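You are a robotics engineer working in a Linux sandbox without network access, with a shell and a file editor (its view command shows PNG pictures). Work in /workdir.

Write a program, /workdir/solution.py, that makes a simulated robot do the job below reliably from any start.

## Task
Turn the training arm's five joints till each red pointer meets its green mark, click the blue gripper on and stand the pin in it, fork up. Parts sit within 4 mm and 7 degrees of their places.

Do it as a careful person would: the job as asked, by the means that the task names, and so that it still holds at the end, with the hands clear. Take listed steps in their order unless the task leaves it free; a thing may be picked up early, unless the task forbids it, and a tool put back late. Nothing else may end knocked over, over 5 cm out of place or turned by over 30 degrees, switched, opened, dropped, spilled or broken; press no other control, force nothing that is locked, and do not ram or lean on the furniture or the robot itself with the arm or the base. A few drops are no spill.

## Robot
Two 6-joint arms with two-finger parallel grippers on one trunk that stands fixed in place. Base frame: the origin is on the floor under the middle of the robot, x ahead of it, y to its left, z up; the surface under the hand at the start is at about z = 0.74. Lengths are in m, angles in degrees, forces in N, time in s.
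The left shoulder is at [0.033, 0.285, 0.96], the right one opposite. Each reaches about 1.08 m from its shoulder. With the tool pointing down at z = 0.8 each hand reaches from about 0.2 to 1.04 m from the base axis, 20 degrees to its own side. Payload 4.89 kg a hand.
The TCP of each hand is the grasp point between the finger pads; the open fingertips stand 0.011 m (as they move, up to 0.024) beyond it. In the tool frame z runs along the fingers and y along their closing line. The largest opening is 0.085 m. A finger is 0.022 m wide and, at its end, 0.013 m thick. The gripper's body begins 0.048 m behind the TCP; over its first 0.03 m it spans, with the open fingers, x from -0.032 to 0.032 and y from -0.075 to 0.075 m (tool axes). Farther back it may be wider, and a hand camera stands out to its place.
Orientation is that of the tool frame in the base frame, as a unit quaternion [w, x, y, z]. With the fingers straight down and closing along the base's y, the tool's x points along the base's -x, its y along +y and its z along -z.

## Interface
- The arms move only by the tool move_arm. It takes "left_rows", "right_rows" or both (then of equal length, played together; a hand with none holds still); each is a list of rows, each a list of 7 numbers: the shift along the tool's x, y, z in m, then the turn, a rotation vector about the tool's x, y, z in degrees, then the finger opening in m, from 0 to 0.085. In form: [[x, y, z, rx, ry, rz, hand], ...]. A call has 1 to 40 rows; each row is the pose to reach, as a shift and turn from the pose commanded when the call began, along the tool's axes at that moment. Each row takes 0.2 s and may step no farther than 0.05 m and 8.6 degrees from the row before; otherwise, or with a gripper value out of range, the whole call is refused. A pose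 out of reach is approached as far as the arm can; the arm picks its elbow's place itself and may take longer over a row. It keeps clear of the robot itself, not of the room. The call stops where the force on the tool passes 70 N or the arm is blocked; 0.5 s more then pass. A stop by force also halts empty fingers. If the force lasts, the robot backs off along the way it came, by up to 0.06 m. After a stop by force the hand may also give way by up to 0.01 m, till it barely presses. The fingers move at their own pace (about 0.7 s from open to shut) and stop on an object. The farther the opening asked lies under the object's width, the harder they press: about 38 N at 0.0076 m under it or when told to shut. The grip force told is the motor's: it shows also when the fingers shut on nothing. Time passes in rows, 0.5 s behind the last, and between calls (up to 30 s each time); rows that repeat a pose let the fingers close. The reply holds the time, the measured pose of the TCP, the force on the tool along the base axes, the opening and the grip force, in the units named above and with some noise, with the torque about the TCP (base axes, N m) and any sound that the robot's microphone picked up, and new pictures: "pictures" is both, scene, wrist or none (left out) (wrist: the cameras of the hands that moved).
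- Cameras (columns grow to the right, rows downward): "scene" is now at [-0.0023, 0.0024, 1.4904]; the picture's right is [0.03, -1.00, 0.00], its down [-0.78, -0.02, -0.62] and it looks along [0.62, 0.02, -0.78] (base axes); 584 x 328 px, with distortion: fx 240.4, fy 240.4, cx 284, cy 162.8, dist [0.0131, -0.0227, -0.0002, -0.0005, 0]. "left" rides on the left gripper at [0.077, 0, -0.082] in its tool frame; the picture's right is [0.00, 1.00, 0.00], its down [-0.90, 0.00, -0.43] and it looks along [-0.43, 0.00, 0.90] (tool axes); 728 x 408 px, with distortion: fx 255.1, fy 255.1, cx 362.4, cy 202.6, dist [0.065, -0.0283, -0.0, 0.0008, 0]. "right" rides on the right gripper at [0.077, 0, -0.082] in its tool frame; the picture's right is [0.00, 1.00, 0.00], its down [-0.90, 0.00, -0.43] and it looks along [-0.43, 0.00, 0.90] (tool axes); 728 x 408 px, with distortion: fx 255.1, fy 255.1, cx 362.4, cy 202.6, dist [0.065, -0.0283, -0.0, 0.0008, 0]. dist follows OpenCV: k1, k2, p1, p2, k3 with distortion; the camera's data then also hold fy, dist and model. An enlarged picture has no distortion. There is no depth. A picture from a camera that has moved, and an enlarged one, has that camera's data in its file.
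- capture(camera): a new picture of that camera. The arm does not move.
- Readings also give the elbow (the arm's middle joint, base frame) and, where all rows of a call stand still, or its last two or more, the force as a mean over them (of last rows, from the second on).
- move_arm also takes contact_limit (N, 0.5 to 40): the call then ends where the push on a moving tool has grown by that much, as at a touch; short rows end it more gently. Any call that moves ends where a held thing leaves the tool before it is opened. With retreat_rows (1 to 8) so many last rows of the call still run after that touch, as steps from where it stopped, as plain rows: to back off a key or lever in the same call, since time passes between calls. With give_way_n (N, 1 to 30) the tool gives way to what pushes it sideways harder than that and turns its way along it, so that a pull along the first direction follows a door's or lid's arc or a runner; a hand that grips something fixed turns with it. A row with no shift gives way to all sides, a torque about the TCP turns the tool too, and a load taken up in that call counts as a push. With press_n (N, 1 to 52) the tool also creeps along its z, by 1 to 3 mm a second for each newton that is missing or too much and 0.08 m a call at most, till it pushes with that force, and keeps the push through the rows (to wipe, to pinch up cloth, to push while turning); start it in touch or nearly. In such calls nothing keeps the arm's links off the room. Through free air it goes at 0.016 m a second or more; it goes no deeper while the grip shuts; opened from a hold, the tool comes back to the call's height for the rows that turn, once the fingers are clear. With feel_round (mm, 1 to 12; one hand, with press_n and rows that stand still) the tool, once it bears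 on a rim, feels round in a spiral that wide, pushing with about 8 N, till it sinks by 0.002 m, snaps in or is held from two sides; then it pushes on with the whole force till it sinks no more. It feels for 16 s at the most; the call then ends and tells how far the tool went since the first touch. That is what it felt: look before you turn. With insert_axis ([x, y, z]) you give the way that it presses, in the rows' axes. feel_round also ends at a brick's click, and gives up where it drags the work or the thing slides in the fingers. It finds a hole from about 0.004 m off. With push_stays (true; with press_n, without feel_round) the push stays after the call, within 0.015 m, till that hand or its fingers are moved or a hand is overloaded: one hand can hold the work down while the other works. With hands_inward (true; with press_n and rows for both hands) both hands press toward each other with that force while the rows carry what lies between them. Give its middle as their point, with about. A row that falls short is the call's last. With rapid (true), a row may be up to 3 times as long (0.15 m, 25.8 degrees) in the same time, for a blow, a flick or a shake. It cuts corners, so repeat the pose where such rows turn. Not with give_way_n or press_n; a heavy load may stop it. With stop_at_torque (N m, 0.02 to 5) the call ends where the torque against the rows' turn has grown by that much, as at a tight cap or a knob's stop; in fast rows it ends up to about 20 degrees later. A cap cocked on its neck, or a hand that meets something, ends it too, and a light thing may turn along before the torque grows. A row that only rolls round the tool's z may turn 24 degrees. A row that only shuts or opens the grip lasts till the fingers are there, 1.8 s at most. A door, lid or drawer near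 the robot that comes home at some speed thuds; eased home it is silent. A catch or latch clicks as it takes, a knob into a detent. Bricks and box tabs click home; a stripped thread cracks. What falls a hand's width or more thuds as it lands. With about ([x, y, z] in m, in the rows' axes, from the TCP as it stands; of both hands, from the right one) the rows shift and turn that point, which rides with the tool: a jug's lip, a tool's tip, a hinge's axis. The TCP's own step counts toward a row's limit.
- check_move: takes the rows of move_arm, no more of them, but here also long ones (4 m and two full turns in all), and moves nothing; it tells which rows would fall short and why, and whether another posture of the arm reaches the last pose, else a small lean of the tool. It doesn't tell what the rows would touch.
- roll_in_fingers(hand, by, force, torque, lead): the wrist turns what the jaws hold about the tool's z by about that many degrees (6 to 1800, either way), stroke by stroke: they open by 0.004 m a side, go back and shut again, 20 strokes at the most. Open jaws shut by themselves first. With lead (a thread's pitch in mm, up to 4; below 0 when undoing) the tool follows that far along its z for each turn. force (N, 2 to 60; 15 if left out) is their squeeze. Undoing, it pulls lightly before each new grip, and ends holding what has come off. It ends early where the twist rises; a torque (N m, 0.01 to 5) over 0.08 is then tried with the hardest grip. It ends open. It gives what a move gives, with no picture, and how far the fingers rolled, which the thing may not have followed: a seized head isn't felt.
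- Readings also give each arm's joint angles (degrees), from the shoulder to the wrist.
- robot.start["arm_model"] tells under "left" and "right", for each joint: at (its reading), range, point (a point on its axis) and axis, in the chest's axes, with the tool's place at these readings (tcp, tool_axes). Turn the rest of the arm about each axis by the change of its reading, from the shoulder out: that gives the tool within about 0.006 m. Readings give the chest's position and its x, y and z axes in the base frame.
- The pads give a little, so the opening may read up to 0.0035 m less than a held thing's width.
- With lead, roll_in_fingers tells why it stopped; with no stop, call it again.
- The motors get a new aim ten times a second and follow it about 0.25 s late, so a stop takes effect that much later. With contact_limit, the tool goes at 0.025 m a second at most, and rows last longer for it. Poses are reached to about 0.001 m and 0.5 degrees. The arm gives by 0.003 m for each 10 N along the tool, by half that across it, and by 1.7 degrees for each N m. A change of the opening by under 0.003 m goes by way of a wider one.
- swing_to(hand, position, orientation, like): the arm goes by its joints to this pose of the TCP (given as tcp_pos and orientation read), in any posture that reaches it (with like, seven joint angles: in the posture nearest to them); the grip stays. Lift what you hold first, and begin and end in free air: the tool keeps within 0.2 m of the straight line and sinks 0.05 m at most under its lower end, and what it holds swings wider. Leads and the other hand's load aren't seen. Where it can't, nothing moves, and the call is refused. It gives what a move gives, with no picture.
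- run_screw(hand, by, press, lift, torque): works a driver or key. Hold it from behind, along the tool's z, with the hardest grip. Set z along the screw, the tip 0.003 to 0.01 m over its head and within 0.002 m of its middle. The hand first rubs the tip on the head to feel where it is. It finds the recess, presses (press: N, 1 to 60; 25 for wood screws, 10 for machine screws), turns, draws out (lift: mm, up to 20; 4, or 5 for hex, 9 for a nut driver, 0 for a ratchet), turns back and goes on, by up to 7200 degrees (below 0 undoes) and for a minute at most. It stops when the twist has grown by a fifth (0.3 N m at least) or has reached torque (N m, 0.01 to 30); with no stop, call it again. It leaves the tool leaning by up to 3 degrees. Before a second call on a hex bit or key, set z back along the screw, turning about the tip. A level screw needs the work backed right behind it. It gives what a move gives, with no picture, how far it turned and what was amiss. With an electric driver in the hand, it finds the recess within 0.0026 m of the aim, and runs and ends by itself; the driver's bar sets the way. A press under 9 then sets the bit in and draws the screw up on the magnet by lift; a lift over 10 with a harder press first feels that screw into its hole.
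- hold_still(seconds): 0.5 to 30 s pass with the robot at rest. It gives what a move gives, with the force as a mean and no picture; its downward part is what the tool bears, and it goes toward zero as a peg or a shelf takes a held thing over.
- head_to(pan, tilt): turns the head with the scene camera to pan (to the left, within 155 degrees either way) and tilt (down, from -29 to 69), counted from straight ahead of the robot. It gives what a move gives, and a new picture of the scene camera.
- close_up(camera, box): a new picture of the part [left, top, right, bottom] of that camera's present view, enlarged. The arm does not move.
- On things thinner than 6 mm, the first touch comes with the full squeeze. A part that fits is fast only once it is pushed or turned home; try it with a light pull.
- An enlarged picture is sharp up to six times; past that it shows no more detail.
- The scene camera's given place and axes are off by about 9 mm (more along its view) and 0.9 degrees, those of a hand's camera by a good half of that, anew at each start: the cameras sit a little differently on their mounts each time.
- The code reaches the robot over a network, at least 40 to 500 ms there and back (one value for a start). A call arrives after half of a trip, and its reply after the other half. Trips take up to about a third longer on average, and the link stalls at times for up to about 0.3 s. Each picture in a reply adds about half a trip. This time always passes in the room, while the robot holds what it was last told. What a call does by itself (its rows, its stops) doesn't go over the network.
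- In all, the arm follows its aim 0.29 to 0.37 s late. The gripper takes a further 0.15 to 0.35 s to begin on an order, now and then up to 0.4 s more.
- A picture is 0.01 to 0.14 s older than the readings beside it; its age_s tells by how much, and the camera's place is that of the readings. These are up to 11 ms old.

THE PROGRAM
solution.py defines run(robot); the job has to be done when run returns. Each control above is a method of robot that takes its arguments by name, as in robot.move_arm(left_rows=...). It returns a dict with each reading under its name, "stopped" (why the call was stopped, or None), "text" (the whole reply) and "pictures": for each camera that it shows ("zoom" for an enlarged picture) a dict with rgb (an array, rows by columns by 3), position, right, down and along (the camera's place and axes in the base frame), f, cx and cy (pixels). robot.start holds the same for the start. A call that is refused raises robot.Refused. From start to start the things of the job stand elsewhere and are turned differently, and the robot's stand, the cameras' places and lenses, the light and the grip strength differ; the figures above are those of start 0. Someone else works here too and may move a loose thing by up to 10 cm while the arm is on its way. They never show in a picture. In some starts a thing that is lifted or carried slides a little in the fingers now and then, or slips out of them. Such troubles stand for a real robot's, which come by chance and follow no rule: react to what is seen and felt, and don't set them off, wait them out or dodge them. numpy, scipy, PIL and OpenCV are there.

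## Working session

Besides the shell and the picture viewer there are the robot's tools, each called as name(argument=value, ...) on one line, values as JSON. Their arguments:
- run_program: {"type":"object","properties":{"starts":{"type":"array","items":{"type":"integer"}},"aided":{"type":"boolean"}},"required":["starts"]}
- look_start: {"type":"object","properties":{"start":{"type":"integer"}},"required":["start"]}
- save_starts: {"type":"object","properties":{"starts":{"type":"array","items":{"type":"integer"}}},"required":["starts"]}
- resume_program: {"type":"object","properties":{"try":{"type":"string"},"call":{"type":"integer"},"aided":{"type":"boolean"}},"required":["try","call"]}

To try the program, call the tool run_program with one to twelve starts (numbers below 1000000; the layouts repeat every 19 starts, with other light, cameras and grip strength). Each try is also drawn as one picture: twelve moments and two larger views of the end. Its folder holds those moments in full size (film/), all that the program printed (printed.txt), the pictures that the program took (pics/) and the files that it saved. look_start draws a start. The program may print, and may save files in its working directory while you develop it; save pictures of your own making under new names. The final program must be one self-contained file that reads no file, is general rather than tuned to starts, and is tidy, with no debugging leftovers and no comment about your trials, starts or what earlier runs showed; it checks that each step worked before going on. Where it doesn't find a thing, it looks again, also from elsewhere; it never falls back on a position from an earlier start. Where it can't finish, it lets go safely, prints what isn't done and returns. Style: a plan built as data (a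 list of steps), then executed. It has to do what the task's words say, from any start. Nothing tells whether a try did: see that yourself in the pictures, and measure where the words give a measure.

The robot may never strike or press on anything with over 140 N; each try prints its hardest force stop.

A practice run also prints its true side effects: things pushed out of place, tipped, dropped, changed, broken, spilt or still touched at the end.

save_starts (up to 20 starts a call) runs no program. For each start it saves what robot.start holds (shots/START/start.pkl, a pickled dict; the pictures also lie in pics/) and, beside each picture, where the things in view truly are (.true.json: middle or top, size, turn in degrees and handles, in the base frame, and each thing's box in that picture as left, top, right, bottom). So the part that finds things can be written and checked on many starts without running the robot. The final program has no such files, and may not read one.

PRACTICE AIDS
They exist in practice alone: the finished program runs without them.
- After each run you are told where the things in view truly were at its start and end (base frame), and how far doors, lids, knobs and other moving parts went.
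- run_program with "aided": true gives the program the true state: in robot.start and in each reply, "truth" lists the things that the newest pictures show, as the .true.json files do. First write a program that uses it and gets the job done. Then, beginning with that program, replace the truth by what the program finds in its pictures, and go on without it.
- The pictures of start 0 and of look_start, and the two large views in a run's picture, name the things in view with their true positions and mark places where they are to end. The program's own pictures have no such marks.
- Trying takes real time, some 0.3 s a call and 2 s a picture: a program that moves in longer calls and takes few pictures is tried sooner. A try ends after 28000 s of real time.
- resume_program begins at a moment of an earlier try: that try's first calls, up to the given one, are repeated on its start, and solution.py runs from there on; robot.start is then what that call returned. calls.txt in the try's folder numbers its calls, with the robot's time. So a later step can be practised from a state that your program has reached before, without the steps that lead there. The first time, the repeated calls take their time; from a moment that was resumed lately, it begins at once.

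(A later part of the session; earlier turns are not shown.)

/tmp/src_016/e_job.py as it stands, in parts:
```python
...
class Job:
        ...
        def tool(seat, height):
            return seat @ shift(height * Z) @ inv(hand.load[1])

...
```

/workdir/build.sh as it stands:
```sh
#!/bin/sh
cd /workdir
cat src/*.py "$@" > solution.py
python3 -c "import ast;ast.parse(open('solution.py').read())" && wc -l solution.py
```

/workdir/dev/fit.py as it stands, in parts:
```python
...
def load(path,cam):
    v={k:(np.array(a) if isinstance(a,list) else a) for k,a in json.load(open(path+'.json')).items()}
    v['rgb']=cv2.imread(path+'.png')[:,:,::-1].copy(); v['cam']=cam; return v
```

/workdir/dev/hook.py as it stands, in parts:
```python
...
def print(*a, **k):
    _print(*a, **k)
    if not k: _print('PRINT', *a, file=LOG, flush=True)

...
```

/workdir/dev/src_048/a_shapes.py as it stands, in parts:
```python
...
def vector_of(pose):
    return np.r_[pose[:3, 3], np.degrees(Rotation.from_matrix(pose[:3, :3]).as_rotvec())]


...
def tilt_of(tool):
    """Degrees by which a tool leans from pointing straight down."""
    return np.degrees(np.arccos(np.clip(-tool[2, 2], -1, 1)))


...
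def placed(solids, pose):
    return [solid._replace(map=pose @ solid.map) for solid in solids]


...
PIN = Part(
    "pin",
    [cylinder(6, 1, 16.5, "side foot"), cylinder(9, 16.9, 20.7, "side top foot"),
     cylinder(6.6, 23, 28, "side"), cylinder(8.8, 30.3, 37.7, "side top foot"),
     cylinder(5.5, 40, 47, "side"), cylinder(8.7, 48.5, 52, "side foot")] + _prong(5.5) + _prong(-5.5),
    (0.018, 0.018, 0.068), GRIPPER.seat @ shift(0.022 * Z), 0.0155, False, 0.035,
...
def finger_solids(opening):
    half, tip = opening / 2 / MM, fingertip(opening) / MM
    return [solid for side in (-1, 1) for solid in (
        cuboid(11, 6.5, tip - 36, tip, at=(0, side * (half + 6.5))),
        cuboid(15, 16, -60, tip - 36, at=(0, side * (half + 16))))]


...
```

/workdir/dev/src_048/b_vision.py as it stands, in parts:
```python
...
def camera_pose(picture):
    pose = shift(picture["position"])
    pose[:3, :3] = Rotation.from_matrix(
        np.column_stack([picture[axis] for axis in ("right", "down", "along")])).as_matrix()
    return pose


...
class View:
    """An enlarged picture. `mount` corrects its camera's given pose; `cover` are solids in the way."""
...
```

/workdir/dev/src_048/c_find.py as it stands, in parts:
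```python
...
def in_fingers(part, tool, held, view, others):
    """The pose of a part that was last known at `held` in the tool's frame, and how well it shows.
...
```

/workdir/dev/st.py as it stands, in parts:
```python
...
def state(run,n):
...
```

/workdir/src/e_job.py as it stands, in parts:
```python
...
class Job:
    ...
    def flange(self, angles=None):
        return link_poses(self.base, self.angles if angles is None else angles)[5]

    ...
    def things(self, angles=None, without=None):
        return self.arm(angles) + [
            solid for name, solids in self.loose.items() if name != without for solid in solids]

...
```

View /workdir/dev/t175.png

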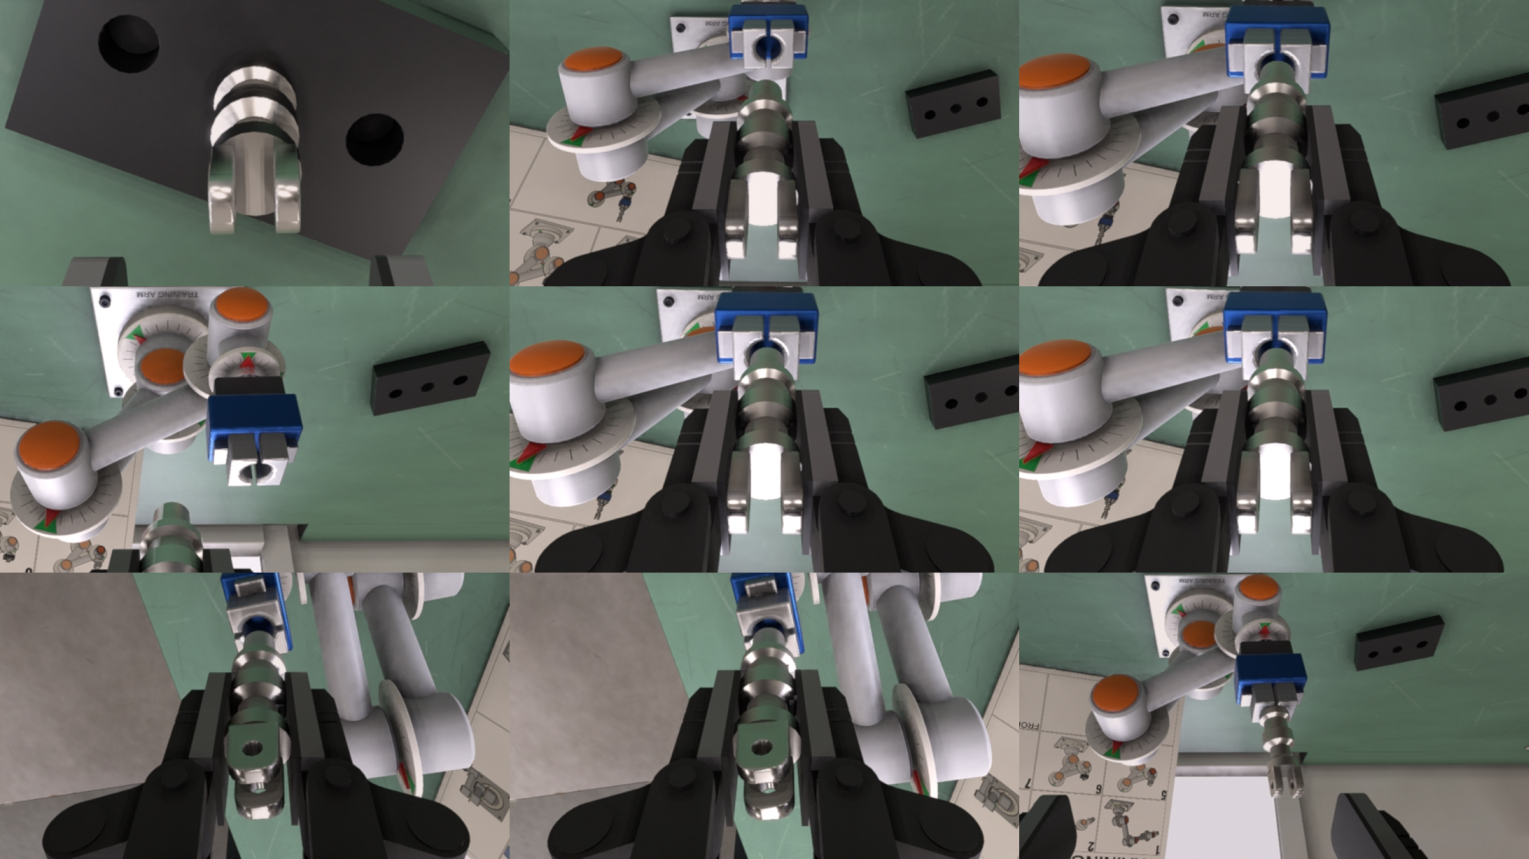

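```bash
cd /workdir && ./build.sh dev/hook.py
```

```text
2070 solution.py
```

run_program(starts=[175], aided=true)

```text
start 175: the program ran to its end; ended at 561 s after 365 calls; force stops 0; side effects: none; picture: runs/049_start175/film.png
truly, at the start (base frame, m): sample clevis pin middle [0.845, 0.104, 0.778], turned -48.0 degrees; blue gripper middle [0.718, -0.394, 0.759], turned 9.0 degrees; training arm wrist middle [0.84, 0.046, 0.875], turned to 120.0 degrees (shut 120.0, open 0.0); training arm forearm middle [0.827, -0.022, 0.908], turned to -60.0 degrees (shut -60.0, open 0.0); training arm flange middle [0.867, 0.071, 0.854], turned to 90.0 degrees (shut 90.0, open 0.0); training arm upper link middle [0.797, -0.109, 0.888], turned to 60.0 degrees (shut 60.0, open 0.0); black pin block middle [0.845, 0.104, 0.749], turned -72.0 degrees; training arm turret middle [0.804, -0.159, 0.807], turned to -45.0 degrees (shut -45.0, open 0.0)
truly, at the end (base frame, m): sample clevis pin middle [0.684, -0.116, 0.992], turned -88.0 degrees; blue gripper middle [0.685, -0.116, 0.955], turned -90.0 degrees
truly, parts that move: training arm wrist turns from 120 (shut) to 0 (open) degrees: 120 at the start, 0.1 to 120.2 on the way, 0.2 at the end; training arm forearm turns from -60 (shut) to 0 (open) degrees: -60 at the start, -60 to 0.6 on the way, 0.6 at the end; training arm flange turns from 90 (shut) to 0 (open) degrees: 90 at the start, -0.3 to 90 on the way, -0 at the end; training arm upper link turns from 60 (shut) to 0 (open) degrees: 60 at the start, -0.4 to 60.1 on the way, -0.1 at the end; training arm turret turns from -45 (shut) to 0 (open) degrees: -45 at the start, -45 to 1.3 on the way, 0.2 at the end
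Done: the pointers are on their marks, the gripper is on and the pin stands in it.
```

```bash
cd /workdir && cp dev/solution_048_clean.py solution.py; R=$(ls -d runs/049_*); grep calibrated $R/log.txt; awk '/stand the pin/{f=1} f' $R/log.txt | grep -v "^match\|^route" | cut -c1-130 | head -75
```

```text
calibrated right [ 804.96 -160.26  739.2     0.      0.      0.12] [-45.07  60.14 -60.12 120.02  89.95] [ 3.57 -1.48  7.74 -0.09  0.3   0.36]
calibrated left [ 804.8  -159.61  739.86    0.      0.      0.78] [-0.16 -0.18  0.08  0.44 -0.18] [0.45 1.06 9.07 0.19 0.14 0.12]
== 19 stand the pin in the gripper t 407.5 cpu 18 call 266
FOUND pin [845.6 103.6 777.2] axis [0. 0. 1.] true [0.845, 0.104, 0.778] t 414.0
calibrated left [ 804.8  -159.61  739.86    0.      0.      0.78] [-0.16 -0.18  0.08  0.44 -0.18] [0.45 1.06 9.07 0.19 0.14 0.12]
again [845.5 103.5 777.2] axis [0. 0. 1.]
grip left tilt 0 w 0.018 0.0177 F [-0.4  1.2 -0.7] [ 13.  60.  50. 110.  90.  54.]
sight held [-0.18 -0.9   0.17 -0.   -0.13 -0.21] support 0.81 w 0.0177 27
      seat [0.34 0.41 0.01]
   at [ 0.3  0.1 22.7] F [ 0.3  0.4 -0.5]
sight held [-0.29 -0.2   0.04  0.01 -0.03 -0.2 ] support 0.81 w 0.0177 28
      seat [0.41 0.23 0.  ]
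   at [ 0.2 -0.1 18.2] F [ 0.1  0.3 -1.5]
sight held [-0.25  0.04 -0.02  0.01  0.01 -0.33] support 0.80 w 0.0177 29
      seat [ 0.12  0.06 -0.  ]
   at [ 0.3  0.1 17.8] F [ 0.5  0.2 -0.8]
   at [-0.1 -0.1 16.8] F [-0.1 -0.2 -0.6]
   at [ 0.1 -0.1 15.6] F [ 0.6 -0.3 -0.9]
   at [ 0.8 -0.3 14.6] F [ 0.6 -0.5 -0.6]
   at [-0.1  0.1 13.5] F [ 0.1  0.1 -0.6]
   at [ 0.8 -0.1 12.8] F [-0.3  0.4 -1.2]
   at [-0.2 -0.  12.5] F [ 3.2 -0.5  0.3]
   at [-1.1 -0.  11.9] F [1.2 0.3 3.4]
   at [-1.1 -0.1 11.7] F [ 0.9  0.  -0.6]
   at [-0.3 -0.4 11.5] F [ 1.9 -1.3  1.7]
   at [-0.2 -0.5 11.4] F [0.3 0.  0.3]
   at [ 0.  -1.5 10.1] F [-0.2  0.9 -0.3]
   at [-0.9 -0.8  9.5] F [ 0.6  0.1 -0.3]
   at [-0.8 -0.8  8.4] F [-0.1  0.  -0.6]
   at [-0.8 -1.   7.1] F [-0.6  0.8  0.2]
   at [-0.3 -0.6  6.4] F [ 0.6 -0.9 -0.4]
   at [ 0.3 -0.7  5.4] F [ 1.6 -0.7  0.1]
   at [-0.1 -0.7  3.6] F [-0.2  0.6 -1.1]
   at [-0.3 -0.8  2.5] F [ 0.2 -0.4 -0.5]
   at [-0.3 -1.1  2. ] F [ 0.1 -0.2 -1. ]
   at [-0.  -0.6  0.9] F [ 0.3 -0.7 -0.9]
   at [-0.2 -0.7  1. ] F [ 2.5  1.1 -1.3]
   at [-0.1 -0.7  0.9] F [ 1.8 -1.5 -0.3]
   at [-0.1 -0.5 -0.5] F [-0.5 -0.5 -0.6]
   at [-0.2 -0.9 -0.7] F [ 0.5  0.6 -1. ]
   at [-0.2 -0.5 -1. ] F [-0.5 -0.5  0. ]
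   at [-0.9 -0.7 -2. ] F [ 0.4 -0.7 -1. ]
   at [-0.8 -1.1 -2. ] F [ 0.  -0.3 -0.4]
   at [-0.2 -0.5 -2.2] F [1.2 0.  2.4]
== 20 read the joints t 545.9 cpu 26 call 356
near seat pin [-0.37 -0.16 -0.04  0.02  0.22  0.44]
near seat pin [-0.37 -0.16 -0.04  0.02  0.22  0.44]
angles [0.15 0.06 0.38 0.52 0.3 ] offset 1.5 support [0.8  0.52 0.56 0.75 0.5  0.69] 1 30 31
== 21 take the hands clear t 552.0 cpu 27 call 363
PRINT Done: the pointers are on their marks, the gripper is on and the pin stands in it.
```

```bash
cd /workdir && export OMP_NUM_THREADS=1 && cat > dev/t175b.py <<'EOF'
exec(open('/workdir/dev/st.py').read())
j=state('049_start175',20); h=j.hands[1]; j.mounted=j.mounted[:1]
held0=pickle.load(open('/workdir/runs/049_start175/held_027.pkl','rb'))['held']
def v6(p):
    v=vector_of(p); return np.r_[v[:3]*1000,v[3:]].round(1)
held=held0; seat=j.flange()@PIN.seat
for n in (359,365,372,424,431,439,490,496,500):
    p=load(f'/workdir/runs/048_start175/pics/{n}_zoom.png'); tool=camera_pose(p)@inv(h.eye)
    view=View(p,h.mount,placed(finger_solids(0.0176),tool))
    pose,share=in_fingers(PIN,tool,held,view,j.things()); held=inv(tool)@pose
    p0,s0=in_fingers(PIN,tool,held0,view,j.things())
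    print(n,'chain',v6(inv(held0)@held),'%.2f'%share,'| fresh',v6(inv(tool@held0)@p0),'%.2f'%s0,'| over seat',((p0[:3,3]-seat[:3,3])*1000).round(1),'tilt %.1f'%tilt_of(tool))
EOF
timeout 200 python dev/t175b.py
```

```text
359 chain [-0.6  2.6 -2.   1.5 -0.1 -0.2] 0.79 | fresh [-0.6  2.6 -2.   1.5 -0.1 -0.2] 0.79 | over seat [-1.7 -1.4 62.4] tilt 0.4
365 chain [-0.5  2.6 -1.9  1.5 -0.2  0.3] 0.82 | fresh [-0.5  2.7 -1.8  1.5 -0.1 -0.4] 0.80 | over seat [-1.5 -0.4 25.2] tilt 0.5
372 chain [-0.5  2.6 -1.9  1.5 -0.2  0.8] 0.80 | fresh [-0.6  2.7 -1.8  1.5 -0.1 -0.4] 0.79 | over seat [-1.7 -0.2 21.9] tilt 0.2
424 chain [-0.6  2.6 -1.9  1.5 -0.1  0.7] 0.79 | fresh [-0.8  2.6 -1.6  1.2  0.2  0.5] 0.82 | over seat [-3.5 -2.  61.8] tilt 0.6
431 chain [-0.6  2.5 -1.8  1.5 -0.1  0.5] 0.83 | fresh [-0.7  2.5 -1.6  1.2  0.   0.5] 0.83 | over seat [-3.1 -0.6 24.3] tilt 0.6
439 chain [-0.6  2.5 -1.8  1.5 -0.1  0.3] 0.84 | fresh [-0.6  2.6 -1.4  1.2  0.1 -0.6] 0.80 | over seat [-1.5 -1.  18.8] tilt 1.4
490 chain [-0.6  2.5 -1.8  1.5 -0.   0.1] 0.80 | fresh [-0.7  2.4 -1.5  0.9  0.1  0.6] 0.83 | over seat [-3.2 -2.9 59.4] tilt 1.6
496 chain [-0.6  2.4 -1.8  1.5 -0.1  0.6] 0.79 | fresh [-0.6  2.3 -1.5  0.9  0.   0.5] 0.83 | over seat [-0.9 -1.2 22. ] tilt 1.6
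500 chain [-0.6  2.4 -1.8  1.5 -0.1  0.4] 0.81 | fresh [-0.6  2.4 -1.3  0.9  0.   0.7] 0.83 | over seat [-1.3 -0.  17.7] tilt 1.6
```

```bash
cd /workdir && cmp solution.py runs/048_start171/solution.py && echo "same as the tested file" && python -m py_compile solution.py && grep -nE "open\(|pickle|truth|imwrite|TODO|debug|start [0-9]+" solution.py; grep -n "^import\|^from" solution.py; awk 'length>120' solution.py | wc -l
```

```text
same as the tested file
6:import re
7:from collections import Counter, namedtuple
8:from dataclasses import dataclass
9:from functools import cache
10:from itertools import islice, product, takewhile
12:import cv2
13:import numpy as np
14:from numpy.linalg import inv, norm
15:from scipy.optimize import least_squares
16:from scipy.sparse.csgraph import connected_components, dijkstra
17:from scipy.spatial import KDTree
18:from scipy.spatial.transform import Rotation
0
```

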